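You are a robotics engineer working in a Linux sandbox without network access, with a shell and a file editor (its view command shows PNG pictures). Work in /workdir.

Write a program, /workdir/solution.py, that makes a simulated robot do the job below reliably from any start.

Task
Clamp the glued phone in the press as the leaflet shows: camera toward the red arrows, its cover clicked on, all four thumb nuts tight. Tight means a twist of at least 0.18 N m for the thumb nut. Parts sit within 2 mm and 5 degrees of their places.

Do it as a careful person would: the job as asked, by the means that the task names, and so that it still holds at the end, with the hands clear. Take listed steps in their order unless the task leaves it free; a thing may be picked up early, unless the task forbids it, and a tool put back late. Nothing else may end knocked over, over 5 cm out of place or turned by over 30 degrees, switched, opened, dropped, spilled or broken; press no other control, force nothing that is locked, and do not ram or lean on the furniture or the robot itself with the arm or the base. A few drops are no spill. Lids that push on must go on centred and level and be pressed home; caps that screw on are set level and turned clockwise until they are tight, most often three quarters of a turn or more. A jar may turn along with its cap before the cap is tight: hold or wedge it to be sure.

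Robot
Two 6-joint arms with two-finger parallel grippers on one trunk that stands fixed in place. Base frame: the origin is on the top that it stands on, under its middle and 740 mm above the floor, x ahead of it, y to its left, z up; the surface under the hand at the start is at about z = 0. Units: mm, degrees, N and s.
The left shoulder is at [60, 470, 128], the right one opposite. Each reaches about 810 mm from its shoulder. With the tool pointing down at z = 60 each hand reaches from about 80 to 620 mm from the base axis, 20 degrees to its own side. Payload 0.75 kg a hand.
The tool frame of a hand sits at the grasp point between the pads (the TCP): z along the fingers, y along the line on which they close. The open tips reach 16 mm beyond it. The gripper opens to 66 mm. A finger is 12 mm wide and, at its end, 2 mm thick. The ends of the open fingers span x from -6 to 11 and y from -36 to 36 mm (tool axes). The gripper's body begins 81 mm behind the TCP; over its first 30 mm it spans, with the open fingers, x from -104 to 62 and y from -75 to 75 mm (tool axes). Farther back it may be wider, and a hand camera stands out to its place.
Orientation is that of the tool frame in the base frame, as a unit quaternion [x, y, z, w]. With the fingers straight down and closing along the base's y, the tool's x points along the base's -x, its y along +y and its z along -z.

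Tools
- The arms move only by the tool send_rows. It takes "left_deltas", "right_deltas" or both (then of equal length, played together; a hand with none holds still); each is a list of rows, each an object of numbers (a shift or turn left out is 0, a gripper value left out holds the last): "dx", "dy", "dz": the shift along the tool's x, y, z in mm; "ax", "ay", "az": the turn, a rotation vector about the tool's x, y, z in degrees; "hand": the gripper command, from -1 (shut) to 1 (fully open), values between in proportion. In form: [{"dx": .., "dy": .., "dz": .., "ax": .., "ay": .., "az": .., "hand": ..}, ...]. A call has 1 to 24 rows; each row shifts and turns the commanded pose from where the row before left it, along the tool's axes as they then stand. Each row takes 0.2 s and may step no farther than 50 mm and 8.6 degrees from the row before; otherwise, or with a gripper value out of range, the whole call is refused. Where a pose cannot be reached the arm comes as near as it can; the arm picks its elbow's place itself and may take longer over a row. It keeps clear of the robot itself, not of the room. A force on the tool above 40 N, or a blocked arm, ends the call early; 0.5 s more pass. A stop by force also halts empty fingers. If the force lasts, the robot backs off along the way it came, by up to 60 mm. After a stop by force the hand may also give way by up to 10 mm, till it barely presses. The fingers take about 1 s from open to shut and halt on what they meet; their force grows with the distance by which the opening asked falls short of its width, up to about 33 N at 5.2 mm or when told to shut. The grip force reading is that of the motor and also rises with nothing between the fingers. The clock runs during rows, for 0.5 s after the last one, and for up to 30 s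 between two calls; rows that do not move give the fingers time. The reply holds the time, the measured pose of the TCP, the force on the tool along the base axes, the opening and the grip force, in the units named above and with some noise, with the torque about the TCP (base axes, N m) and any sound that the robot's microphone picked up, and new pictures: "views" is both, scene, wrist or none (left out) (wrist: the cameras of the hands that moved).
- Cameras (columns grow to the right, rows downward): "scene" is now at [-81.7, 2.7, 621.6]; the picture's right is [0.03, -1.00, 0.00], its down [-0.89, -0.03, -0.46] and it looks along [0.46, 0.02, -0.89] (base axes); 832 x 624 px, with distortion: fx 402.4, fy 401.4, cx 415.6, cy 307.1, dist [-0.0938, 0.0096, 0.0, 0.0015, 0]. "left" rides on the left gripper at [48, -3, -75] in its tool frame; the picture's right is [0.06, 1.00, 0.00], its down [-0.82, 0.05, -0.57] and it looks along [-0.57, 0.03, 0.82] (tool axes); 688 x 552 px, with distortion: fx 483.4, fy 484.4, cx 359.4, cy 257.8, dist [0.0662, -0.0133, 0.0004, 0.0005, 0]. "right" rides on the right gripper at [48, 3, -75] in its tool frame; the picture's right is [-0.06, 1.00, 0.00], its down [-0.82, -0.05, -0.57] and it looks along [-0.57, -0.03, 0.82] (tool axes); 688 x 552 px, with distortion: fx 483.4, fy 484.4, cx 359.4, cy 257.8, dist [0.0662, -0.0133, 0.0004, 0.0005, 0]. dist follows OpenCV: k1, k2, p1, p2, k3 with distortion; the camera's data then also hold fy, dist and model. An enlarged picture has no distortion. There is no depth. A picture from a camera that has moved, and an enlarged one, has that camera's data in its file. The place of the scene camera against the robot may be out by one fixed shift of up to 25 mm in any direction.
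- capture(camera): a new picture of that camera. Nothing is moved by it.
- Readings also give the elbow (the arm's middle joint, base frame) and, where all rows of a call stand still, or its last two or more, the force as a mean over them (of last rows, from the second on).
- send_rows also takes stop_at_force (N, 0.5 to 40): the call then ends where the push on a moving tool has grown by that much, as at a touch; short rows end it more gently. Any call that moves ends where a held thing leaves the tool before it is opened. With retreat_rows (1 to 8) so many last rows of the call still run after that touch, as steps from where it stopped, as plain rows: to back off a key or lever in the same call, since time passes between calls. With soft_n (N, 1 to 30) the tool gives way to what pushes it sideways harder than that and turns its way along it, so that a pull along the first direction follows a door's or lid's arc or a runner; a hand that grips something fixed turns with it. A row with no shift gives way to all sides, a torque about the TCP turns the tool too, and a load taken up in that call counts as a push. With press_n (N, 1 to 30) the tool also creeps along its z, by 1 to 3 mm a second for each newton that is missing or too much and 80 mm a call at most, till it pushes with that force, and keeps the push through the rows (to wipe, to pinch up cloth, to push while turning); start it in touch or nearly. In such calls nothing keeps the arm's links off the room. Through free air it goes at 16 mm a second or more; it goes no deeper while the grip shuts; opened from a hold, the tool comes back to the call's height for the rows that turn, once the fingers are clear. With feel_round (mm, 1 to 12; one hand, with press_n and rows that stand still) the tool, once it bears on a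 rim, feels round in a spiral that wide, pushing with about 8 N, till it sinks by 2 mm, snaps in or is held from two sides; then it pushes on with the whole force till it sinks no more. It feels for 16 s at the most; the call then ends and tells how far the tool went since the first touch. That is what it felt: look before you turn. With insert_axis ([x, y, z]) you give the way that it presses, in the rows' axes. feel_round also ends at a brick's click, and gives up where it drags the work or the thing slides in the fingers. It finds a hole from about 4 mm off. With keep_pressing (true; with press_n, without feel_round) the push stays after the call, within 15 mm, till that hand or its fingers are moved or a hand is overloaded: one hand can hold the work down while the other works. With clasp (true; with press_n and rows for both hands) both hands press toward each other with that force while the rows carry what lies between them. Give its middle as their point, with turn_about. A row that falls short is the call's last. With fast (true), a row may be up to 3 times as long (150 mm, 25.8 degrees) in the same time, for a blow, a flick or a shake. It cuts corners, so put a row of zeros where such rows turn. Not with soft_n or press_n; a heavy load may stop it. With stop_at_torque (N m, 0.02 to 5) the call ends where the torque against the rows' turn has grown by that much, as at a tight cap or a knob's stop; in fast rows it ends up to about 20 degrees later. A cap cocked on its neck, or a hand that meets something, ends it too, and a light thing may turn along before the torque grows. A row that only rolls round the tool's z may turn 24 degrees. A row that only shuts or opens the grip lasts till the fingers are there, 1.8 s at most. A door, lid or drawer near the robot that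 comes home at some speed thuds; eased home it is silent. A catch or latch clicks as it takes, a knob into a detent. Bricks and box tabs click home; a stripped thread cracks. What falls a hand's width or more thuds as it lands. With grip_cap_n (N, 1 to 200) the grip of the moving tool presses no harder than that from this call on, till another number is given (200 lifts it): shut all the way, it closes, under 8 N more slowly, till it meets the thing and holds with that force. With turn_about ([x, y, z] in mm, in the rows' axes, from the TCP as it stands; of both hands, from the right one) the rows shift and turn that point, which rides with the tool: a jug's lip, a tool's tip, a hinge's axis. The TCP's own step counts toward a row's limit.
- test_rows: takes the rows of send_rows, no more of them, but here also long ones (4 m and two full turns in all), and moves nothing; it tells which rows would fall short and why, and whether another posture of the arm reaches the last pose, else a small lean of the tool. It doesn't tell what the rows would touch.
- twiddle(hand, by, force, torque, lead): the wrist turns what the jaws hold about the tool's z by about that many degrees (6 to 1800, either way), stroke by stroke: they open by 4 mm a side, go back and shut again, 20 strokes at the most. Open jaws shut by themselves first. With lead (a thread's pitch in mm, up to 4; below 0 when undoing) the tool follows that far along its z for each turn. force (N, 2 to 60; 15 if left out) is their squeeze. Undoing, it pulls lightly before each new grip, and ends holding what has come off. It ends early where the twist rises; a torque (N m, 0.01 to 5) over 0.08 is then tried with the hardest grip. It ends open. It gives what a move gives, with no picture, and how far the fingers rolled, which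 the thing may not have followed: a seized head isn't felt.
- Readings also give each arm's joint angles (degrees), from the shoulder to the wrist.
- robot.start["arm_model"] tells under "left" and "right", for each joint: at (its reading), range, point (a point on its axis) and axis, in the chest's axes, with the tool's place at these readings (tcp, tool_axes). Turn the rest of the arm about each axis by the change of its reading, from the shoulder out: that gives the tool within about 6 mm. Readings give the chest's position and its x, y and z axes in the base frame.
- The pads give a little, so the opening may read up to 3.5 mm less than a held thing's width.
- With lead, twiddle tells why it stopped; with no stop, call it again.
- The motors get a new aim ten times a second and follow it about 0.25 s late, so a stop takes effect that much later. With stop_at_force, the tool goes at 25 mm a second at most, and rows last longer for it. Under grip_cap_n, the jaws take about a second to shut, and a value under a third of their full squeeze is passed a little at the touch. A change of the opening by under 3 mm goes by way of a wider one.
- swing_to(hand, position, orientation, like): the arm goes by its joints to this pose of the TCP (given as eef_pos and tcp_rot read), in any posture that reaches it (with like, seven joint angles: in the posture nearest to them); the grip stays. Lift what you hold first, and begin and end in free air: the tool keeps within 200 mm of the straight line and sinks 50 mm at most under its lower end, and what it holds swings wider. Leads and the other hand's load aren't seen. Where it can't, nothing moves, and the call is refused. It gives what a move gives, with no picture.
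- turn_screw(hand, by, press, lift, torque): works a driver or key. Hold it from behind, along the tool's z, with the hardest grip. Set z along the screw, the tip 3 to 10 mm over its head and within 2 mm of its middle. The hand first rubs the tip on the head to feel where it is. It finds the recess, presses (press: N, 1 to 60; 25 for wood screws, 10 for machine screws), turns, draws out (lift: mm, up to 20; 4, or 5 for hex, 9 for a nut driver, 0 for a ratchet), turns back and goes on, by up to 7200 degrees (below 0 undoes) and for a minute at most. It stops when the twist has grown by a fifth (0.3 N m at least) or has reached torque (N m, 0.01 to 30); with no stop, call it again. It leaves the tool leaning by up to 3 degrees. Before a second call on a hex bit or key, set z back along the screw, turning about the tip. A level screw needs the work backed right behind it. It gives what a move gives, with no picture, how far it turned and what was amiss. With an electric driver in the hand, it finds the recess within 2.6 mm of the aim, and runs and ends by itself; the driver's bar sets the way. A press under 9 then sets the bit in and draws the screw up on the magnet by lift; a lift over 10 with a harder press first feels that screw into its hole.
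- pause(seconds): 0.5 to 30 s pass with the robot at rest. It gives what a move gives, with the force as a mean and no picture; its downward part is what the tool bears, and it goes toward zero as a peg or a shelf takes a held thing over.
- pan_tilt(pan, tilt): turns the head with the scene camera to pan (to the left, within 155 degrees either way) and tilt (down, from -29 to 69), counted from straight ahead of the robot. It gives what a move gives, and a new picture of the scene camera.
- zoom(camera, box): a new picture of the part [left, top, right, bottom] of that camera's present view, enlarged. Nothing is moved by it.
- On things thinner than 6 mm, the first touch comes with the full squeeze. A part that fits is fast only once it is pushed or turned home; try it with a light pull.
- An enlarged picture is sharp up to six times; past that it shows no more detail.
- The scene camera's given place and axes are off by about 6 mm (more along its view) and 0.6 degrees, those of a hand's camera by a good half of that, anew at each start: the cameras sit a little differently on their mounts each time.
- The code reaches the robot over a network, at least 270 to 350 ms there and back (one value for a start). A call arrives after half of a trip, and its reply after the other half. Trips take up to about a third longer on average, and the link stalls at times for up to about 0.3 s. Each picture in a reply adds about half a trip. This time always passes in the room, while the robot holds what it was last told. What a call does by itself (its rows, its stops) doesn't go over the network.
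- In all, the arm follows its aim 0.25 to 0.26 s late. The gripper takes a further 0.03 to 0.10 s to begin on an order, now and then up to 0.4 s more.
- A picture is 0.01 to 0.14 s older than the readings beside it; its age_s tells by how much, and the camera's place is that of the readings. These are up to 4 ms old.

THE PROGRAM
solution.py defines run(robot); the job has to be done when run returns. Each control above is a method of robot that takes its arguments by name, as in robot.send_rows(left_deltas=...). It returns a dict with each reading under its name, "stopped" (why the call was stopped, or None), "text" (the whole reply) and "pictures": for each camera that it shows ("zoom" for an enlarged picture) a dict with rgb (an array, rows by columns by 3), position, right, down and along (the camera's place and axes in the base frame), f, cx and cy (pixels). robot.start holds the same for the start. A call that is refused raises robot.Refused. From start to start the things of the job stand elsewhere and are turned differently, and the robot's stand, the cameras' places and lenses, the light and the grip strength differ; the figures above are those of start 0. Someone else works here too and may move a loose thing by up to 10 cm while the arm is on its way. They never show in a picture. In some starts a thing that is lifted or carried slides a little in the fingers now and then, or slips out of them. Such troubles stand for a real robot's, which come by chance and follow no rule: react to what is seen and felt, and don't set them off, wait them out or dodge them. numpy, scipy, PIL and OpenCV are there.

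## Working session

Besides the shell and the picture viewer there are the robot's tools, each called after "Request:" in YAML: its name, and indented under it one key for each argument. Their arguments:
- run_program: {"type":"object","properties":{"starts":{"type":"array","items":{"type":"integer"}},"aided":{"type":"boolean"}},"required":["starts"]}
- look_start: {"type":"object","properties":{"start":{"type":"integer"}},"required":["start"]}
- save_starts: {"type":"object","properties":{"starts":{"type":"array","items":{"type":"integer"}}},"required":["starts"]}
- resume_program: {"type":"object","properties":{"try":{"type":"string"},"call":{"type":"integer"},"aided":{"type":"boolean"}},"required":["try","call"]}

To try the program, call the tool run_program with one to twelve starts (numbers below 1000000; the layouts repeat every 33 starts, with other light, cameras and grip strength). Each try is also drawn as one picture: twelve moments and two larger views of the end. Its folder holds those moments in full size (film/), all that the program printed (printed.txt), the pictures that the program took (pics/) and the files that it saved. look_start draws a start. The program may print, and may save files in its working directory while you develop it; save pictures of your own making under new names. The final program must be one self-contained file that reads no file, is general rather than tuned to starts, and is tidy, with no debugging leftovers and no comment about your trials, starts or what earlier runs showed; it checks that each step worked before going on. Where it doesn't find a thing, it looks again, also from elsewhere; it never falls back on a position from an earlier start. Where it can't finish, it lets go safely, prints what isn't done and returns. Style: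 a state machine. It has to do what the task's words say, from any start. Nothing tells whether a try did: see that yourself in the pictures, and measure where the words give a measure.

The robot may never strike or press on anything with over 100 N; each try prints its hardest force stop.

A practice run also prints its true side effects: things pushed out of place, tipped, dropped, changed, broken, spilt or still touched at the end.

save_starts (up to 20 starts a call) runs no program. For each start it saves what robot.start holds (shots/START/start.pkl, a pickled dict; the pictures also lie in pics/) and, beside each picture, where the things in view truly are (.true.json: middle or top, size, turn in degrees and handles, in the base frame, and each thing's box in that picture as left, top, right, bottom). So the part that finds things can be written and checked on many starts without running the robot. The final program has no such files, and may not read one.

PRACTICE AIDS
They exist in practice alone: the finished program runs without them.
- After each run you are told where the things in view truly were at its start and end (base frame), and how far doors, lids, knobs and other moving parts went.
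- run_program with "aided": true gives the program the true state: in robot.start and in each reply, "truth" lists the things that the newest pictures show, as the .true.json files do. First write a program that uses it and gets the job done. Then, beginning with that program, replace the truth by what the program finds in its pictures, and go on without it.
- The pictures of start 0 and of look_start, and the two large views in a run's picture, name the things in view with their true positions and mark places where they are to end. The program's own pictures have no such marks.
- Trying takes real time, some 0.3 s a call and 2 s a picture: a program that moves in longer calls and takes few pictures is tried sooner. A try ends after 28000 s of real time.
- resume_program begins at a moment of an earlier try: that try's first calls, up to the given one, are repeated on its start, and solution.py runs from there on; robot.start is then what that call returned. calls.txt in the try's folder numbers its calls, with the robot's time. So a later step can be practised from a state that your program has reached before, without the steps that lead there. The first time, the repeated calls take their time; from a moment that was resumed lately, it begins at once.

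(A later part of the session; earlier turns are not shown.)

```bash
cd /workdir; ls runs | tail -15; for r in runs/025_start{3,29,30,18,8,13}; do python3 dev/nuts.py $(basename $r) | cut -c1-520; done; cat dev/x7.py
```

```text
022_start9
023_start18
024_start9
025_start13
025_start14
025_start16
025_start17
025_start18
025_start20
025_start22
025_start25
025_start29
025_start3
025_start30
025_start8
## 025_start3
[503] P13.2/0.04 see4.8 (z43 o1) (z39 o0 w21.2) (z42 o0) (z39 o0 w22.8) (z40 o1) (z37 o0) (z38 o0) S-22(z37 o1) D25.0: 11 15 15 15 13 16 16 10 20 12 -10 D23.9: 22 29 32 33 44 see-1.1
[573] P6.5/0.04 see6.5 (z41 o1 w22.0) (z42 o1) (z44 o2 w22.9) (z39 o1 w22.9) (z40 o1) (z41 o2) (z41 o2) S-15(z41 o1 w22.8 t-18) D24.1: 2 -5 -3 7 12 14 16 21 27 22 25 31 32 36 42 see0.4
[647] P13.2/0.08 see6.1 (z42 o2 w21.5) (z41 o1) (z42 o1) (z39 o0) (z40 o1) (z41 o1 t16) D22.9: 6 10 13 4 9 9 9 6 4 8 3 11 8 8 7 5 5 5 (z42 o1 w22.9) S-59(z38 o2 t-18) D23.9: 7 7 0 12 22 25 29 32 30 42 see-0.8
[727] P6.5/0.08 see6.4 (z42 o1 w21.8) (z39 o1) (z42 o1) (z39 o2) (z42 o2) (z39 o2) (z37 o2 w22.5) S-38(z41 o3 t-14) D24.2: 19 16 16 21 28 28 40 29 42 see0.4
## 025_start29
[554] P6.5/0.08 see5.1 (z43 o2 w22.7) (z40 o1) (z38 o1 w21.5) (z40 o2) (z38 o2 w22.6) (z40 o2) (z38 o2) S2(z36 o0 w21.8 t-14) !the hand does not come
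[609] P6.5/0.08 see-1.1 D24.8: 27 30 33 25 32 29 21 D24.0: 31 41 40 50 see-1.2
[637] P13.2/0.04 see6.3 (z48 o1) (z41 o2) (z39 o1 w21.5) (z39 o1) (z38 o1 w22.8 t13) (z37 o1 w22.8) (z41 o0) (z40 o1) S-35(z37 o1) !the hand does not come
[711] P13.2/0.04 see0.3 D23.7: 6 8 12 14 8 12 14 12 16 23 15 17 18 31 D24.0: 31 33 41 44 see0.4
[747] P6.5/0.04 see6.1 (z40 o1 w21.4) (z41 o1) (z39 o1 w22.4) (z40 o2 w22.9) (z41 o2) (z39 o2) (z38 o2) S-36(z40 o1 w22.8) D24.3: 14 16 15 20 20 26 25 30 35 37 50 see-0.0
[815] P13.2/0.08 see6.4 (z42 o0) (z40 o0 w22.1) (z43 o1) (z41 o0 w22.8) (z40 o0) (z39 o1 w22.7) (z41 o0) S-27(z39 o0 w22.9 t-22) D23.1: 21 29 31 37 36 42 see0.3
## 025_start30
[436] P6.5/0.08 see5.1 (z42 o1 w21.9) (z39 o1 w22.9) (z42 o1) (z39 o1) (z40 o1) (z38 o1) (z40 o1) S-14(z38 o2) D24.2: 0 0 2 11 22 22 26 33 33 36 37 45 see-1.1
[492] P13.2/0.04 see6.1 (z41 o2) (z39 o2 w22.9) (z45 o1) (z39 o1) (z39 o1) (z38 o1 w22.8) (z38 o1) S-28(z40 o1) D23.4: 13 14 18 11 16 12 25 27 22 32 39 40 40 43 see0.1
[554] P6.5/0.04 see5.6 (z42 o2) (z40 o1 w21.9) (z39 o2 w22.9) (z41 o2 w22.8) (z43 o2) (z38 o2) (z37 o2 w21.7) S-27(z39 o2) D24.3: 0 9 -5 S-145(z39 o0) D24.4: 7 -1 3 -2 0 8 7 10 27 13 D24.7: 14 16 16 20 4 D24.6: 25 21 23 17 26 11 D23.0: 24 31 35 50 see-0.2
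[646] P13.2/0.08 see6.3 (z44 o1 w22.8) (z42 o1) (z39 o1) (z42 o1) (z39 o1) (z42 o1 w22.9) (z41 o1) S-6(z39 o1 w22.9) D25.0: 18 0 S-137(z39 o0 t-15) D24.8: 20 20 17 1 D24.6: 29 22 25 18 19 17 -3 D24.6: 32 31 27 26 13 D24.2: 32 34 36 40 40 41 8 see0.7
## 025_start18
[447] P6.5/0.08 see4.8 (z42 o1) (z40 o1) (z40 o1 w22.2) (z41 o1) (z39 o2) (z37 o1 w22.2) (z39 o1) S44(z40 o2) D25.0: 14 22 9 D24.8: 18 22 10 D25.1: 17 14 16 6 4 D24.9: 18 23 12 10 D24.9: 19 16 19 5 D24.9: 13 21 13 11 16 -11 D24.8: 18 21 20 20 15 0 D25.0: 21 15 26 15 5 !the nut does not come
[542] P6.5/0.08 see-1.7 D25.2: 17 22 17 -6 D24.8: 26 14 S-158(z38 o1 t-17) D24.9: 22 16 14 8 D24.8: 27 22 24 15 D24.7: 20 20 24 18 14 3 D24.5: 23 23 18 15 9 D24.7: 24 29 25 22 22 9 D24.7: 23 28 23 27 14 D24.7: 24 25 20 16 15 13 D24.7: 27 22 27 22 13 D24.5: 26 32 28 15 D23.9: 31 33 28 31 20 D24.1: 34 36 33 32 9 D24.0: 34 26 30 30 D23.8: 36 37 40 35 15 see-1.6
[657] P13.2/0.04 see6.4 (z43 o0) (z44 o2) (z45 o2) (z39 o1) (z41 o1) (z38 o1) (z41 o2) S-23(z40 o1) D23.5: 15 15 18 19 14 26 21 29 23 31 28 40 39 34 33 37 29 see0.5
[718] P6.5/0.04 see5.8 (z40 o1) (z42 o1 w22.9) (z39 o1) (z40 o1) (z38 o1) (z39 o1) (z39 o2) S-30(z37 o1 t-15) D25.0: 8 15 10 -4 S-138(z42 o1) D25.2: 14 15 16 16 21 14 15 9 D24.3: 21 29 24 28 33 35 31 38 29 26 D23.3: 15 22 30 33 32 33 30 36 D23.5: 7 13 22 29 38 34 31 38 35 D23.6: 2 10 15 23 32 36 37 32 40 35 35 29 see-0.5
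[843] P13.2/0.08 see6.2 (z42 o1) (z43 o0 w22.9) (z40 o1) (z42 o1) (z40 o0) (z39 o1 t14) (z41 o0) S-43(z38 o1 t-22) D24.5: 31 18 D24.7: 30 32 22 22 19 D24.5: 27 31 30 30 35 29 D23.7: 31 36 32 42 see0.6
## 025_start8
[526] P6.5/0.04 see5.2 (z42 o1 w22.9) (z40 o1) (z39 o1 w22.5) (z42 o1 w22.9) (z40 o1 t13) (z37 o0 w21.9) (z41 o0) S-33(z39 o0 t-13) D23.7: 10 10 12 13 15 21 20 22 29 41 34 46 see-0.9
[580] P13.2/0.08 see6.4 (z41 o1) (z40 o1 w21.7) (z42 o0) (z45 o2 w22.9) (z40 o2) (z39 o2) (z40 o2) S7(z37 o1 t-16) !the hand does not come
[635] P13.2/0.08 see0.5 D24.7: 20 23 27 27 31 31 40 28 D23.3: 44 see0.3
[660] P6.5/0.08 see5.8 (z43 o1) (z40 o2) (z38 o2 w21.8) (z43 o2) (z40 o2) (z37 o2) (z40 o2) S-20(z38 o2) !the hand does not come
[716] P6.5/0.08 see-0.5 D23.0: 9 20 15 18 19 24 24 25 27 33 31 34 39 46 see-0.6
[744] P13.2/0.04 see6.5 (z42 o1) (z42 o0 w22.8) (z42 o1) (z42 o1) (z41 o0) (z40 o0) (z39 o0) S-57(z38 o1) D24.2: -4 10 8 17 17 15 18 20 20 21 28 30 33 34 32 38 41 45 see0.7
## 025_start13
[547] P6.5/0.04 see4.9 (z40 o0 w22.1) (z39 o0 w22.4) (z39 o0 w22.8 t13) (z41 o0 w22.8 t15) D23.5: 12 7 4 12 12 1 7 10 11 3 11 7 11 1 11 6 2 11 (z38 o1) (z39 o1) (z36 o1 w22.8 t13) S-68(z40 o1) D23.3: 17 20 19 21 24 32 34 48 see-1.3
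[629] P13.2/0.08 see4.9 (z44 o1) (z40 o0) (z39 o2 w21.7) (z39 o0) (z41 o1) (z42 o0) (z40 o1) S-16(z39 o0 w22.6) D24.1: 15 -1 S-144(z40 o1 t-14) D24.0: 8 21 23 15 9 !the hand does not come
[698] P13.2/0.08 see-1.0 D24.6: 27 28 24 3 D24.8: 30 26 29 24 23 7 D24.8: 33 29 26 29 25 3 D24.6: 40 40 39 39 34 30 17 see-1.0
[743] P6.5/0.08 see6.5 (z44 o0) (z41 o2) (z39 o0 w21.8) (z41 o1) (z39 o1) (z37 o1) (z40 o1) S-24(z38 o0) D23.4: 20 7 S-146(z38 o1 t-22) D24.6: 19 13 -3 S-159(z38 o1) D24.1: 9 -6 S-149(z38 o1 t-13) D24.0: 5 6 2 17 21 22 28 33 37 36 37 39 44 see0.1
[820] P13.2/0.04 see4.7 (z43 o0) (z40 o1 w22.9) (z38 o0 w22.2) (z43 o1) (z41 o1) (z37 o1 w21.5) (z39 o1) S-23(z42 o2 t-14) D23.6: 20 22 19 28 24 32 35 37 36 42 see-1.5

# ---- experiment: pace/stop per nut; flipped nut; cover flat
import pickle
def _is(robot, *ns):
    return any(np.allclose(pickle.load(open(f'/workdir/shots/{n}/start.pkl', 'rb'))['left_eef_pos'], robot.start['left_eef_pos'], atol=0.3)
               and np.allclose(pickle.load(open(f'/workdir/shots/{n}/start.pkl', 'rb'))['right_eef_pos'], robot.start['right_eef_pos'], atol=0.3) for n in ns)
class X: invert = 0; flip = False; cover = False; job = None; order = 0
_run0 = run
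def run(robot):
    X.flip, X.cover = _is(robot, 14, 16), _is(robot, 8, 13)
    X.order = int(abs(robot.start['left_eef_pos'][0]) * 10) % 4
    log('EXPERIMENT', X.flip, X.cover, X.order)
    _run0(robot)
_rwr = right_way_round
def right_way_round(view, kind, pose, blockers):
    r = _rwr(view, kind, pose, blockers)
    if kind is NUT and X.invert > 0:
        return pose @ shift(z=HUB[1]) @ turn(y=180) if r is pose else pose
    return r
_choose = Job.choose
def _ch(s, overview):
    seats = s.open_seats()
    if X.flip and seats[0].kind is NUT and len(seats) == 1: X.flip = False; X.invert = 2; log('INVERT')
    if X.invert and s.setbacks > 1: X.invert = 0; log('INVERT OFF')
    ok = _choose(s, overview)
    if ok and X.cover and seats[0].kind is COVER:
        X.cover = False; b = s.bench
        for spot in islice(free_spots(b, COVER, np.array([200.0, 130.0])), 12):
            m = best_move(s.rig.arms, Room(b, COVER, s.move.source, True), Room(b, COVER, shift(z=4) @ spot, False), (0,))
            if m is not None: s.move = m; log('COVER FLAT'); break
    return ok
Job.choose = _ch
_sd = Job.set_down
def set_down(s):
    r = _sd(s)
    if s.move.kind is NUT and X.invert: X.invert -= 1
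    return r
Job.set_down = set_down
_ti = Job.tighten
def tighten(s):
    global PACE, STOP
    PACE, STOP = ((13.2, 0.08), (6.5, 0.08), (13.2, 0.04), (6.5, 0.04))[(len(s.tight) + X.order) % 4]
    log('PARAMS', PACE, STOP)
    return _ti(s)
Job.tighten = tighten
```

```bash
cd /workdir; grep -n "def tighten" -A32 dev/src_021/70_job.py | head -60; grep -E "== tighten|draw_up|screw|twist" runs/021_start28/log.txt | tail -42 | cut -c1-140
```

```text
370:    def tighten(self):
371-        """Run a nut down stroke by stroke with a light grip, draw it up, and see that it is down on its ring."""
372-        seat = self.loose_nuts.pop(0)
373-        self.loose_nuts.append(seat)
374-        move = self.move = move_in_place(self.bench, seat)
375-        arm, axis = move.arm, TIP * [0, 0, 1]
376-        place = self.look_closely()[:3, 3]
377-        lowest = PLATE_TOP + seat.pose[2, 3] - NUT.top - RING.height + 0.6
378-        goal = turn(z=heading(move.target @ move.grasp @ DOWN)) @ DOWN
379-        goal[:3, 3] = *place[:2], max(place[2] - NUT.top - 5, lowest + 3) + TIP[2]
380-        arm.go(shift(z=4) @ goal, pace=15)
381-        arm.settle(goal, axis, 1, 10, 1.5, 6)
382-        for stroke in range(12):
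383-            if np.hypot(*arm.miss(goal, axis)[:2]) > 4 or carry(arm.tool, axis)[2] < lowest:
384-                raise Setback("the hand is out of place at the nut")
385-            arm.roll_to(-STROKE, open_width(NUT))
386-            twist = arm.roll_to(STROKE - 30, 0, grip_cap_n=LIGHT_GRIP, stop_at_torque=0.1)
387-            if not self.grips():
388-                raise Setback("the fingers lost the nut")
389-            if (twist > SNUG or arm.rolled < STROKE - 33 or stroke > 7) and self.draw_up():
390-                self.let_go()
391-                if self.look_closely()[2, 3] > PLATE_TOP + seat.pose[2, 3] + 3:
392-                    raise Setback("the nut is stuck above its ring")
393-                self.loose_nuts.remove(seat)
394-                return self.survey
395-        raise Setback("the nut does not come tight")
396-
397-    def recover(self):
398-        """Get the hand free, and begin afresh with what is to be seen."""
399-        self.free_hand()
400-        return self.calibrate if self.bench is None else self.survey
401-
402-    def give_up(self):
[605 1327s] == tighten 
[610 1340s]    roll_to -160 at -160 twist 0.02 w 36.0 tip-in-press [-36.14 -49.38  42.30] TRUE [342.0, -24.0, 66.0] yaw 37.0 tilt 0
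[611 1345s]    roll_to 130 at 130 twist 0.08 w 23.5 tip-in-press [-33.85 -49.82  41.28] TRUE [342.0, -25.0, 66.0] yaw 37.0 tilt 0
[612 1349s]    roll_to -160 at -160 twist 0.01 w 35.8 tip-in-press [-35.95 -49.33  40.16] TRUE [342.0, -25.0, 66.0] yaw 37.0 tilt 0
[613 1355s]    roll_to 130 at 130 twist 0.08 w 21.9 tip-in-press [-34.77 -49.21  39.29] TRUE [342.0, -25.0, 66.0] yaw 37.0 tilt 0
[614 1359s]    roll_to -160 at -160 twist -0.04 w 36.7 tip-in-press [-35.98 -50.09  38.64] TRUE [342.0, -25.0, 66.0] yaw 37.0 tilt 0
[615 1364s]    roll_to 130 at 130 twist 0.09 w 23.2 tip-in-press [-34.28 -51.14  38.00] TRUE [341.0, -25.0, 66.0] yaw 38.0 tilt 0
[616 1368s]    roll_to -160 at -160 twist -0.02 w 35.9 tip-in-press [-35.94 -50.53  37.70] TRUE [341.0, -25.0, 66.0] yaw 38.0 tilt 0
[617 1373s]    roll_to 130 at 130 twist 0.08 w 21.6 tip-in-press [-35.32 -49.37  37.17] TRUE [341.0, -25.0, 66.0] yaw 38.0 tilt 0
[618 1377s]    roll_to -160 at -160 twist -0.08 w 36.2 tip-in-press [-36.28 -49.90  36.45] TRUE [341.0, -25.0, 66.0] yaw 38.0 tilt 0
[619 1384s]    roll_to 130 at 130 twist 0.0 w 23.0 tip-in-press [-34.96 -51.46  35.90] TRUE [341.0, -26.0, 66.0] yaw 38.0 tilt 0
[620 1388s]    roll_to -160 at -160 twist 0.01 w 36.1 tip-in-press [-36.62 -50.40  35.97] TRUE [341.0, -26.0, 66.0] yaw 38.0 tilt 0
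[621 1393s]    roll_to 130 at 130 twist 0.05 w 21.7 tip-in-press [-35.58 -50.32  35.28] TRUE [341.0, -26.0, 66.0] yaw 38.0 tilt 0
[625 1400s] == tighten 
[633 1418s]    roll_to -160 at -160 twist -0.09 w 36.2 tip-in-press [-35.28  48.01  39.25] TRUE [272.0, 71.0, 67.0] yaw -22.0 tilt 0
[634 1424s]    roll_to 130 at 130 twist 0.07 w 23.4 tip-in-press [-35.12  47.63  38.21] TRUE [272.0, 71.0, 66.0] yaw 61.0 tilt 0
[635 1428s]    roll_to -160 at -160 twist -0.12 w 36.6 tip-in-press [-35.30  48.65  37.16] TRUE [272.0, 71.0, 66.0] yaw 61.0 tilt 0
[636 1432s]    roll_to 130 at 43 twist -0.19 w 23.0 tip-in-press [-35.37  47.86  35.60] TRUE [272.0, 71.0, 66.0] yaw -111.0 tilt 0
[638 1434s]    roll_to 45 at 45 twist 0.38 w 22.7 tip-in-press [-35.39  47.80  35.61] TRUE [272.0, 71.0, 66.0] yaw -112.0 tilt 0
[639 1436s]    roll_to 48 at 48 twist 0.47 w 22.7 tip-in-press [-35.40  47.77  35.55] TRUE [272.0, 71.0, 66.0] yaw -114.0 tilt 0
[647 1449s] == tighten 
[652 1461s]    roll_to -160 at -160 twist -0.04 w 35.8 tip-in-press [34.45 49.41 35.63] TRUE [272.0, 71.0, 66.0] yaw -114.0 tilt 0
[653 1463s]    roll_to 130 at -156 twist -0.12 w 23.3 tip-in-press [34.20 49.53 35.23] TRUE [272.0, 71.0, 66.0] yaw -114.0 tilt 0
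[655 1466s]    roll_to -154 at -154 twist 0.21 w 23.1 tip-in-press [34.10 49.58 35.21] TRUE [272.0, 71.0, 66.0] yaw -114.0 tilt 0
[656 1467s]    roll_to -151 at -151 twist 0.1 w 23.1 tip-in-press [34.19 49.59 35.21] TRUE [272.0, 71.0, 66.0] yaw -114.0 tilt 0
[657 1468s]    roll_to -149 at -149 twist 0.27 w 22.7 tip-in-press [34.20 49.65 35.22] TRUE [272.0, 71.0, 66.0] yaw -114.0 tilt 0
[658 1469s]    roll_to -146 at -146 twist 0.27 w 22.7 tip-in-press [34.30 49.68 35.13] TRUE [272.0, 71.0, 66.0] yaw -114.0 tilt 0
[659 1471s]    roll_to -144 at -144 twist 0.25 w 22.7 tip-in-press [34.23 49.76 35.15] TRUE [272.0, 71.0, 66.0] yaw -114.0 tilt 0
[660 1472s]    roll_to -141 at -141 twist 0.24 w 22.7 tip-in-press [34.38 49.74 35.19] TRUE [272.0, 71.0, 66.0] yaw -114.0 tilt 0
[661 1473s]    roll_to -139 at -139 twist 0.24 w 22.7 tip-in-press [34.50 49.69 35.16] TRUE [272.0, 71.0, 66.0] yaw -114.0 tilt 0
[662 1474s]    roll_to -136 at -136 twist 0.26 w 22.7 tip-in-press [34.49 49.74 35.13] TRUE [272.0, 71.0, 66.0] yaw -114.0 tilt 0
[663 1476s]    roll_to -134 at -134 twist 0.41 w 22.6 tip-in-press [34.52 49.75 35.13] TRUE [272.0, 71.0, 66.0] yaw -114.0 tilt 0
[664 1477s]    roll_to -131 at -131 twist 0.36 w 22.6 tip-in-press [34.66 49.73 35.15] TRUE [272.0, 71.0, 66.0] yaw -114.0 tilt 0
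[665 1478s]    roll_to -129 at -129 twist 0.51 w 22.6 tip-in-press [34.64 49.69 35.24] TRUE [272.0, 71.0, 66.0] yaw -114.0 tilt 0
[674 1495s] == tighten 
[679 1507s]    roll_to -160 at -160 twist -0.05 w 35.9 tip-in-press [-35.93 -50.05  38.05] TRUE [341.0, -26.0, 66.0] yaw 38.0 tilt 0
[680 1513s]    roll_to 130 at 130 twist 0.05 w 23.3 tip-in-press [-33.72 -51.04  36.57] TRUE [340.0, -26.0, 66.0] yaw 38.0 tilt 0
[681 1517s]    roll_to -160 at -160 twist -0.03 w 36.2 tip-in-press [-35.80 -50.83  36.32] TRUE [340.0, -26.0, 66.0] yaw 38.0 tilt 0
[682 1521s]    roll_to 130 at -25 twist -0.17 w 23.0 tip-in-press [-34.82 -48.29  35.60] TRUE [340.0, -27.0, 66.0] yaw 38.0 tilt 0
[684 1523s]    roll_to -22 at -22 twist 0.29 w 22.6 tip-in-press [-34.82 -48.13  35.64] TRUE [340.0, -26.0, 66.0] yaw 38.0 tilt 0
[685 1524s]    roll_to -20 at -20 twist 0.38 w 22.6 tip-in-press [-34.80 -48.10  35.58] TRUE [340.0, -26.0, 66.0] yaw 38.0 tilt 0
[686 1526s]    roll_to -17 at -17 twist 0.43 w 22.6 tip-in-press [-34.72 -48.05  35.59] TRUE [340.0, -26.0, 66.0] yaw 38.0 tilt 0
```

```bash
cd /workdir; cat dev/core.py | head -80; cat tmp/t24.py; cat dev/wrap.py | head -90
```

```text
import glob,pickle,json,sys,os,time
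_src=sorted(glob.glob('/workdir/dev/src/*.py'))
for _f in _src: exec(compile(open(_f).read(),_f,'exec'))
np.set_printoptions(precision=2,suppress=True,floatmode='fixed',linewidth=200)
class Still:
    class Refused(Exception): pass
    def __init__(s,n): s.start=pickle.load(open(f'/workdir/shots/{n}/start.pkl','rb'))
def truth(n): return json.load(open(f'/workdir/shots/{n}/pics/000_scene.true.json'))['things']
def calls(run):
    """recorded calls of a run: list of (n,name,kw,reply); pictures get 'file'"""
    f=open(f'{run}/calls.pkl','rb'); out=[]
    try:
        while True: out.append(pickle.load(f))
    except Exception: pass
    files=sorted(glob.glob(f'{run}/pics/*.png'),key=lambda p:int(os.path.basename(p).split('_')[0]))
    for n,name,kw,r in out:
        if isinstance(r,dict):
            for c,p in r.get('pictures',{}).items():
                g=next((x for x in files if x.endswith(f'_{c}.png')),None); p['file']=g
                if g: files.remove(g)
    return out
def load(r):
    return dict(r,pictures={c:dict(p,rgb=cv2.imread(p['file'])[...,::-1]) for c,p in r.get('pictures',{}).items()})
class End(BaseException): pass
class Replay:
    class Refused(Exception): pass
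    def __init__(s,run,stop=10**9): s.C=calls(run); s.start=load(s.C[0][3]); s.i=1; s.stop=stop
    def __getattr__(s,name):
        def call(**kw):
            if s.i>=len(s.C) or s.C[s.i][0]>s.stop: raise End()
            n,nm,k,r=s.C[s.i]; s.i+=1; s.n=n
            if nm!=name: print('replay differs at',n,nm,name); raise End()
            if isinstance(r,str): raise s.Refused(r)
            return load(r)
        return call
def montage(ims,cols,w,path):
    ims=[cv2.imread(i) if isinstance(i,str) else i for i in ims]; h=int(w*.76)
    ims=[cv2.resize(i,(w,h),interpolation=cv2.INTER_AREA) for i in ims]
    while len(ims)%cols: ims.append(ims[0]*0)
    cv2.imwrite(path,np.vstack([np.hstack(ims[i:i+cols]) for i in range(0,len(ims),cols)]),[1,88])
def tiles(run):
    c=pickle.load(open(f'{run}/cal.pkl','rb')); C=calls(run); k=max(i for i,e in enumerate(C) if e[1]=='capture' and e[2]['camera']=='scene')
    return c,View(load(C[k][3])['pictures']['scene'],c['scene']),[View(load(e[3])['pictures']['zoom'],c['scene']) for e in C[k+1:] if e[1]=='zoom' and e[2]['camera']=='scene']
def ortho(views,x0,x1,y0,y1,z,res):
    g=np.dstack([*np.meshgrid(np.arange(x1,x0,-res),np.arange(y1,y0,-res),indexing='ij')]); g=np.dstack([g,np.full(g.shape[:2],z)])
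    im=np.zeros(g.shape,np.float32)
    for v in views:
        u=v.pixels(g); m=v.inside(u,2); im[m]=v.sample(u)[m]
    return np.ascontiguousarray(im[...,::-1]).astype(np.uint8)
def M(cal): return np.array([cal.equations(*e)[0] for e in cal.sightings])*cal.SIGHT_SPREAD
def views(run):
    out=[]
    for t,d,a,b in pickle.load(open(f'{run}/views.pkl','rb')):
        v=View.__new__(View); v.__dict__.update(d); v.blurs={}; v.rgb=v.rgb.astype(np.float32); out.append((t,v,a,b))
    return out
def bgr(v,label=''):
    im=np.ascontiguousarray(v.rgb[...,::-1]).astype(np.uint8); cv2.putText(im,label,(4,20),0,.7,(0,255,255),2); return im
_w=open('/workdir/dev/wrap.py').read(); exec(_w[_w.index('def overlay'):_w.index('def _shown')])
KINDS={'green press pad':GREEN_PAD,'glued phone':PHONE,'white phone cover':COVER,'orange press pad':ORANGE_PAD,'press bar':BAR,'stop sleeve':SLEEVE,'buffer ring':RING,'thumb nut':NUT}
def tpose(t):
    k=KINDS[t['name']]; return k,shift(*t['centre'])@turn(z=0 if k.round else t['yaw']+(0 if k is BAR else 90))
def truetiles(st,run='runs/009_start%d'):
    c,s,T=tiles(run%st); ph=[t for t in truth(st%33) if t['name']=='glued phone'][0]['centre']
    P=shift(310,ph[1]-142,16); W=P@inverse(c['press'])
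    for v in [s]+T: v.pose=W@v.pose
    return P,s,T
class TileRig(Rig):
    """scene camera emulated from stored tiles"""
    def __init__(s,st,run='runs/009_start%d'):
        Rig.__init__(s,Still(st%33)); s.P,s.scene,s.T=truetiles(st,run)
    def look(s,points=None):
        if points is None: return s.scene
        l,t,r,b=s.scene.box_round(points); k=832/(r-l); mid=points.mean(0)
        v=View(dict(rgb=np.zeros((624,832,3)),f=s.scene.focal[0]*k,cx=0,cy=0),s.scene.pose); v.centre=np.array([416,312])-v.pixels(mid)
        d=np.dstack([(np.moveaxis(np.indices((624,832)),0,-1)[...,::-1]-v.centre)/v.focal,np.ones((624,832))]); X=carry(v.pose,d*500); best=np.full((624,832),9.)
        for w in [s.scene]+s.T:
            if w is not s.scene and np.abs(w.pixels(mid)-[416,312]).max()>1100: continue
            u=w.pixels(X); m=np.abs((u-[416,312])/[414,310]).max(-1); m=np.where(m<1,m,10) if w is not s.scene else m*0+5
            k=m<best; v.rgb[k]=w.sample(u)[k]; best[k]=m[k]
        return v
exec(open('/workdir/dev/core.py').read())
n=int(sys.argv[1])
job=state('021_start5',n); st=Still(5).start
class Fake:
    class Refused(Exception): pass
    start=st; turned=0; k=0
    def reply(s,mom=0.05,stopped=None):
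        r=dict(stopped=stopped,text='')
        for a in job.rig.arms:
            q=a.angles
            if a is s.arm: q=np.clip(q,a.aims+a.lag_up,a.aims+a.lag_down*a.lag_scale(q))
            P=a.chain.forward(q)
            r[a.side+'_eef_pos']=P[:3,3]; r[a.side+'_tcp_rot']=Rotation.from_matrix(P[:3,:3]).as_quat(); r[a.side+'_joint angles']=np.insert(q,2,0); r[a.side+'_gripper_width']=s.w; r[a.side+'_moment']=[0,0,mom]
        return r
    w=36
    def send_rows(s,**k):
        s.k+=1
        side='left' if 'left_deltas' in k else 'right'; s.arm=job.rig.arms[side=='right']; rows=k[side+'_deltas']
        for r in rows:
            if 'hand' in r: s.w=max(24,33*(r['hand']+1))
            if s.w<25: s.turned+=r.get('az',0)
        return s.reply(0.05+max(0,s.turned-2100)*0.02 if s.w<25 else 0.05)
    def swing_to(s,**k): return s.reply()
for a,b in zip(job.rig.arms,Job(Still(5)).rig.arms): a.chain.ends=b.chain.ends
f=Fake(); job.rig.robot=f
job.tight=set(); job.bench.failures=[]
Job.look_closely=lambda s: (s.travel(s.move.arm, s.move.target @ s.move.grasp @ shift(z=-LOOK_BACK - s.move.seat.entry), opening=36), s.bench.press@s.bench.seated[s.move.seat] if f.turned<1000 else s.move.target)[1]
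for i in range(4):
    f.turned=0; f.k=0; job.tighten(); print(i,f.turned,f.k,len(job.tight),job.left_to_do())


# ======== dev only ========
import pickle, os, sys, time, traceback, builtins
np.set_printoptions(precision=2, suppress=True, floatmode='fixed', linewidth=200)
class Dev:
    n = 0; t = 0.0; out = None; rec = None; truth = None; k = 0; dir = '.'
def log(*a):
    builtins.print(f'[{Dev.n} {Dev.t:.0f}s]', *a, file=Dev.out or sys.stdout, flush=True)
class Recorder:
    def __init__(s, robot):
        s._r = robot; s.start = robot.start; s.Refused = robot.Refused
        s._keep('start', {}, robot.start)
    def _keep(s, name, kw, r):
        if Dev.rec is None: return
        q = dict(r) if isinstance(r, dict) else r
        if isinstance(r, dict) and r.get('pictures'):
            q['pictures'] = {c: {k: v for k, v in p.items() if k != 'rgb'} for c, p in r['pictures'].items()}
        pickle.dump((Dev.n, name, kw, q), Dev.rec); Dev.rec.flush()
    def __getattr__(s, name):
        f = getattr(s._r, name)
        def call(**kw):
            try: r = f(**kw)
            except s.Refused as e:
                log('REFUSED', name, e); s._keep(name, kw, 'refused: ' + str(e)); raise
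            Dev.n += 1; Dev.t = r.get('time_s', Dev.t)
            if r.get('truth'): Dev.truth = r['truth']
            if r.get('stopped'): log('STOPPED', name, r['stopped'])
            for line in r.get('text', '').split('\n'):
                if any(w in line for w in ('sound', 'heard', 'click', 'thud', 'crack')): log('SOUND', line)
            s._keep(name, kw, r)
            return r
        return call
def overlay(view, shape, pose, blockers=(), guess=None, label=''):
    im = np.ascontiguousarray(view.rgb[..., ::-1].clip(0, 255)).astype(np.uint8)
    o = Outline(view, shape, pose, blockers)
    if guess is not None:
        for u in Outline(view, shape, guess, blockers, 12).pixels: cv2.circle(im, tuple(int(x * 16) for x in u), 12, (255, 128, 0), -1, cv2.LINE_AA, 4)
    if len(o.pixels):
        d, g = o.nearest_edges(view, 3)
        for u, a, b in zip(o.pixels, d, g):
            cv2.circle(im, tuple(int(x * 16) for x in u), 14, (0, 255, 0) if abs(a) < 1.2 and b > 8 else (255, 0, 255), -1, cv2.LINE_AA, 4)
    cv2.putText(im, label, (4, 16 if len(label) > 30 else 40), 0, .55 if len(label) > 30 else 1.4, (0, 255, 255), 1 if len(label) > 30 else 3, cv2.LINE_AA)
    return im
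def _shown(f):
    def g(view, shape, guess, spread, blockers=(), *a, **k):
        pose, share = f(view, shape, guess, spread, blockers, *a, **k)
        who = sys._getframe(1).f_code.co_name
        if Dev.dir and who not in ('examine', 'sight', 'best_fit'):
            Dev.k += 1
            os.makedirs(Dev.dir + '/dbg', exist_ok=True)
            cv2.imwrite(f'{Dev.dir}/dbg/{Dev.n:04d}_{Dev.k}_{who}.jpg', overlay(view, shape, pose, blockers, guess, f'{Dev.n} {who} {share:.2f} d={difference(pose, guess)}'), [1, 80])
            log('     fit', who, f'{share:.2f}', difference(pose, guess))
        return pose, share
    return g
fit = _shown(fit); best_fit = _shown(best_fit)
_run = run
def run(robot):
    Dev.out = open('log.txt', 'w'); Dev.rec = open('calls.pkl', 'wb')
    t = time.process_time()
    try: _run(Recorder(robot))
    except Exception:
        log(traceback.format_exc()); builtins.print(traceback.format_exc()[-600:])
    log('cpu', round(time.process_time() - t))
def M(cal): return np.array([cal.equations(*e)[0] for e in cal.sightings])*cal.SIGHT_SPREAD
```

```bash
cd /workdir; grep -n "def tighten" -A16 dev/src_022/70_job.py | head -30; python3 dev/nuts.py 022_start3 022_start29 | cut -c1-400; sed -n 80,140p dev/core.py
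```

```text
410:    def tighten(self):
411-        """Tighten the nuts crosswise, round after round, till none of the four turns any farther."""
412-        seat = self.steps[-1][self.visits % len(STUDS)]
413-        self.visits += 1
414-        self.move = move_in_place(self.bench, seat)
415-        self.tight.discard(seat)
416-        self.proven.discard(seat)
417-        turned = self.screw_down(self.look_closely()[:3, 3])
418-        self.let_go()
419-        if turned > 35:
420-            self.proven.clear()
421-            if self.look_closely()[2, 3] > self.move.target[2, 3] + 3:
422-                raise Setback("the nut is stuck above its ring")
423-        else:
424-            self.proven.add(seat)
425-        self.tight.add(seat)
426-        return self.survey
## 022_start3
## 022_start29
        return v
class ShotRig(Rig):
    """scene camera replayed from an x3 run"""
    def __init__(s,st,run='runs/011_start%d'):
        Rig.__init__(s,Still(st%33)); V=views(run%st); s.scene=V[0][1]; s.P=V[0][3]; s.Z=[(a,v) for t,v,a,b in V if t=='z']
        w=colour_cast(s.scene,s.P)
        for t,v,a,b in V: v.rgb/=w
    def look(s,points=None):
        if points is None: return s.scene
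        m=points.mean(0); w=np.ptp(s.scene.pixels(points),axis=0).max()
        v=min(s.Z,key=lambda z:np.linalg.norm((z[0]-m)[:2]))[1]; [z[1].blurs.clear() for z in s.Z]; return v
def pic(run,n):
    """file of the first picture taken at or after call n"""
    return next(p['file'] for e in calls('/workdir/runs/'+run) if e[0]>=n and isinstance(e[3],dict) for p in e[3].get('pictures',{}).values())
def state(run,n):
    """the last pickled job at or before call n"""
    ks=sorted(int(os.path.basename(f)[:-4]) for f in glob.glob(f'/workdir/runs/{run}/states/*.pkl')); k=max(x for x in ks if x<=n)
    class U(pickle.Unpickler):
        def persistent_load(s,k): return None if k=='robot' else globals()[k]
    return U(open(f'/workdir/runs/{run}/states/{k}.pkl','rb')).load()[0]
def wrist_views(run,first,last):
    """(call, job, arm, view) for the wrist pictures in this range of calls; the job as last pickled"""
    for n,name,kw,r in calls('/workdir/runs/'+run):
        if n<first-6 or n>last or not isinstance(r,dict): continue
        if 'left_eef_pos' in r and name not in('capture','zoom'): rd=r
        if n>=first and name=='capture' and kw['camera']!='scene':
            job=state(run,n); arm=job.rig.arms[kw['camera']=='right']; arm.read(rd); p=load(r)['pictures'][arm.side]
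            yield n,job,arm,View(p,arm.tool@arm.mount)
```

```bash
cd /workdir; for r in 022_start3 022_start29 022_start4; do echo "## $r"; grep -E "== tighten|screw_down|draw_up" runs/$r/log.txt | cut -c1-90 | tail -24; done; sed -n 225,262p dev/src_022/70_job.py
```

```text
## 022_start3
## 022_start29
## 022_start4
[1126 2336s] == tighten 
[1140 2363s] == tighten 
[1155 2396s] == tighten 
[1170 2426s] == tighten 
[1186 2459s] == tighten 
[1202 2491s] == tighten 
[1233 2543s] == tighten 
[1249 2572s] == tighten 
[1269 2610s] == tighten 
[1286 2644s] == tighten 
[1301 2678s] == tighten 
[1317 2708s] == tighten 
[1342 2752s] == tighten 
[1361 2786s] == tighten 
[1377 2821s] == tighten 
[1392 2850s] == tighten 
[1409 2882s] == tighten 
[1432 2923s] == tighten 
[1449 2958s] == tighten 
[1464 2987s] == tighten 
[1494 3038s] == tighten 
[1515 3076s] == tighten 
[1531 3110s] == tighten 
[1545 3138s] == tighten 
        goal, bottom = self.holding_at(target, height - 1)
        for wiggle in (0, 0, 1.2, 2.2):
            arm.edge(goal, bottom, wiggle=wiggle, learn=False)
            if arm.miss(goal, bottom)[2] > -2:
                return True
        return False

    def sits(self):
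        """Whether the hand's camera shows the held part down in its seat."""
        arm, kind, seat = self.move.arm, self.move.kind, self.move.seat
        target = self.sight_seat()
        errors = carry(arm.tool @ self.held, kind.corners) - carry(target, kind.corners)
        proud = errors[:, 2].mean() if kind.round else errors[:, 2].max()
        return np.hypot(*errors.mean(0)[:2]) < seat.play and proud < seat.rest + seat.proud

    def straddle(self, nut):
        """Wind the open hand back and centre it on the nut, the tips just below the nut but clear of the bar."""
        arm, axis = self.move.arm, TIP * UP
        arm.roll_to(STROKE[0], open_width(NUT))
        goal = shift(*nut - (NUT.top + 2.5) * UP) @ turn(z=heading(arm.tool @ DOWN)) @ DOWN @ shift(*-axis)
        if not -8 < arm.miss(goal, axis)[2] < 2.5:
            arm.go(shift(z=5) @ goal, pace=15)
        arm.settle(goal, axis, 1.2, 10, 2.5, 6)
        if np.abs(arm.miss(goal, axis)[:3]).max() > 4:
            raise Setback("the hand does not come to rest at the nut")

    def draw_up(self):
        """Turn the nut on by small steps with a firm grip, as long as that holds; tells whether it came tight."""
        arm = self.move.arm
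        arm.set_opening(0, grip_cap_n=FIRM_GRIP)
        start, twists = arm.tool, [0, 0]
        while len(twists) < 22 and arm.rolled < -STROKE[0] and twists[-1] < FIRM_TWIST:
            twist = arm.roll_to(arm.rolled + 2.5)
            if np.hypot(*arm.miss(start, TIP * UP)[:2]) > 1.5 or arm.opening < NUT.width - 4.2:
                break
            twists.append(twist)
        return twists[-1] >= FIRM_TWIST or np.convolve(twists, np.ones(3) / 3).max() >= TIGHT
```

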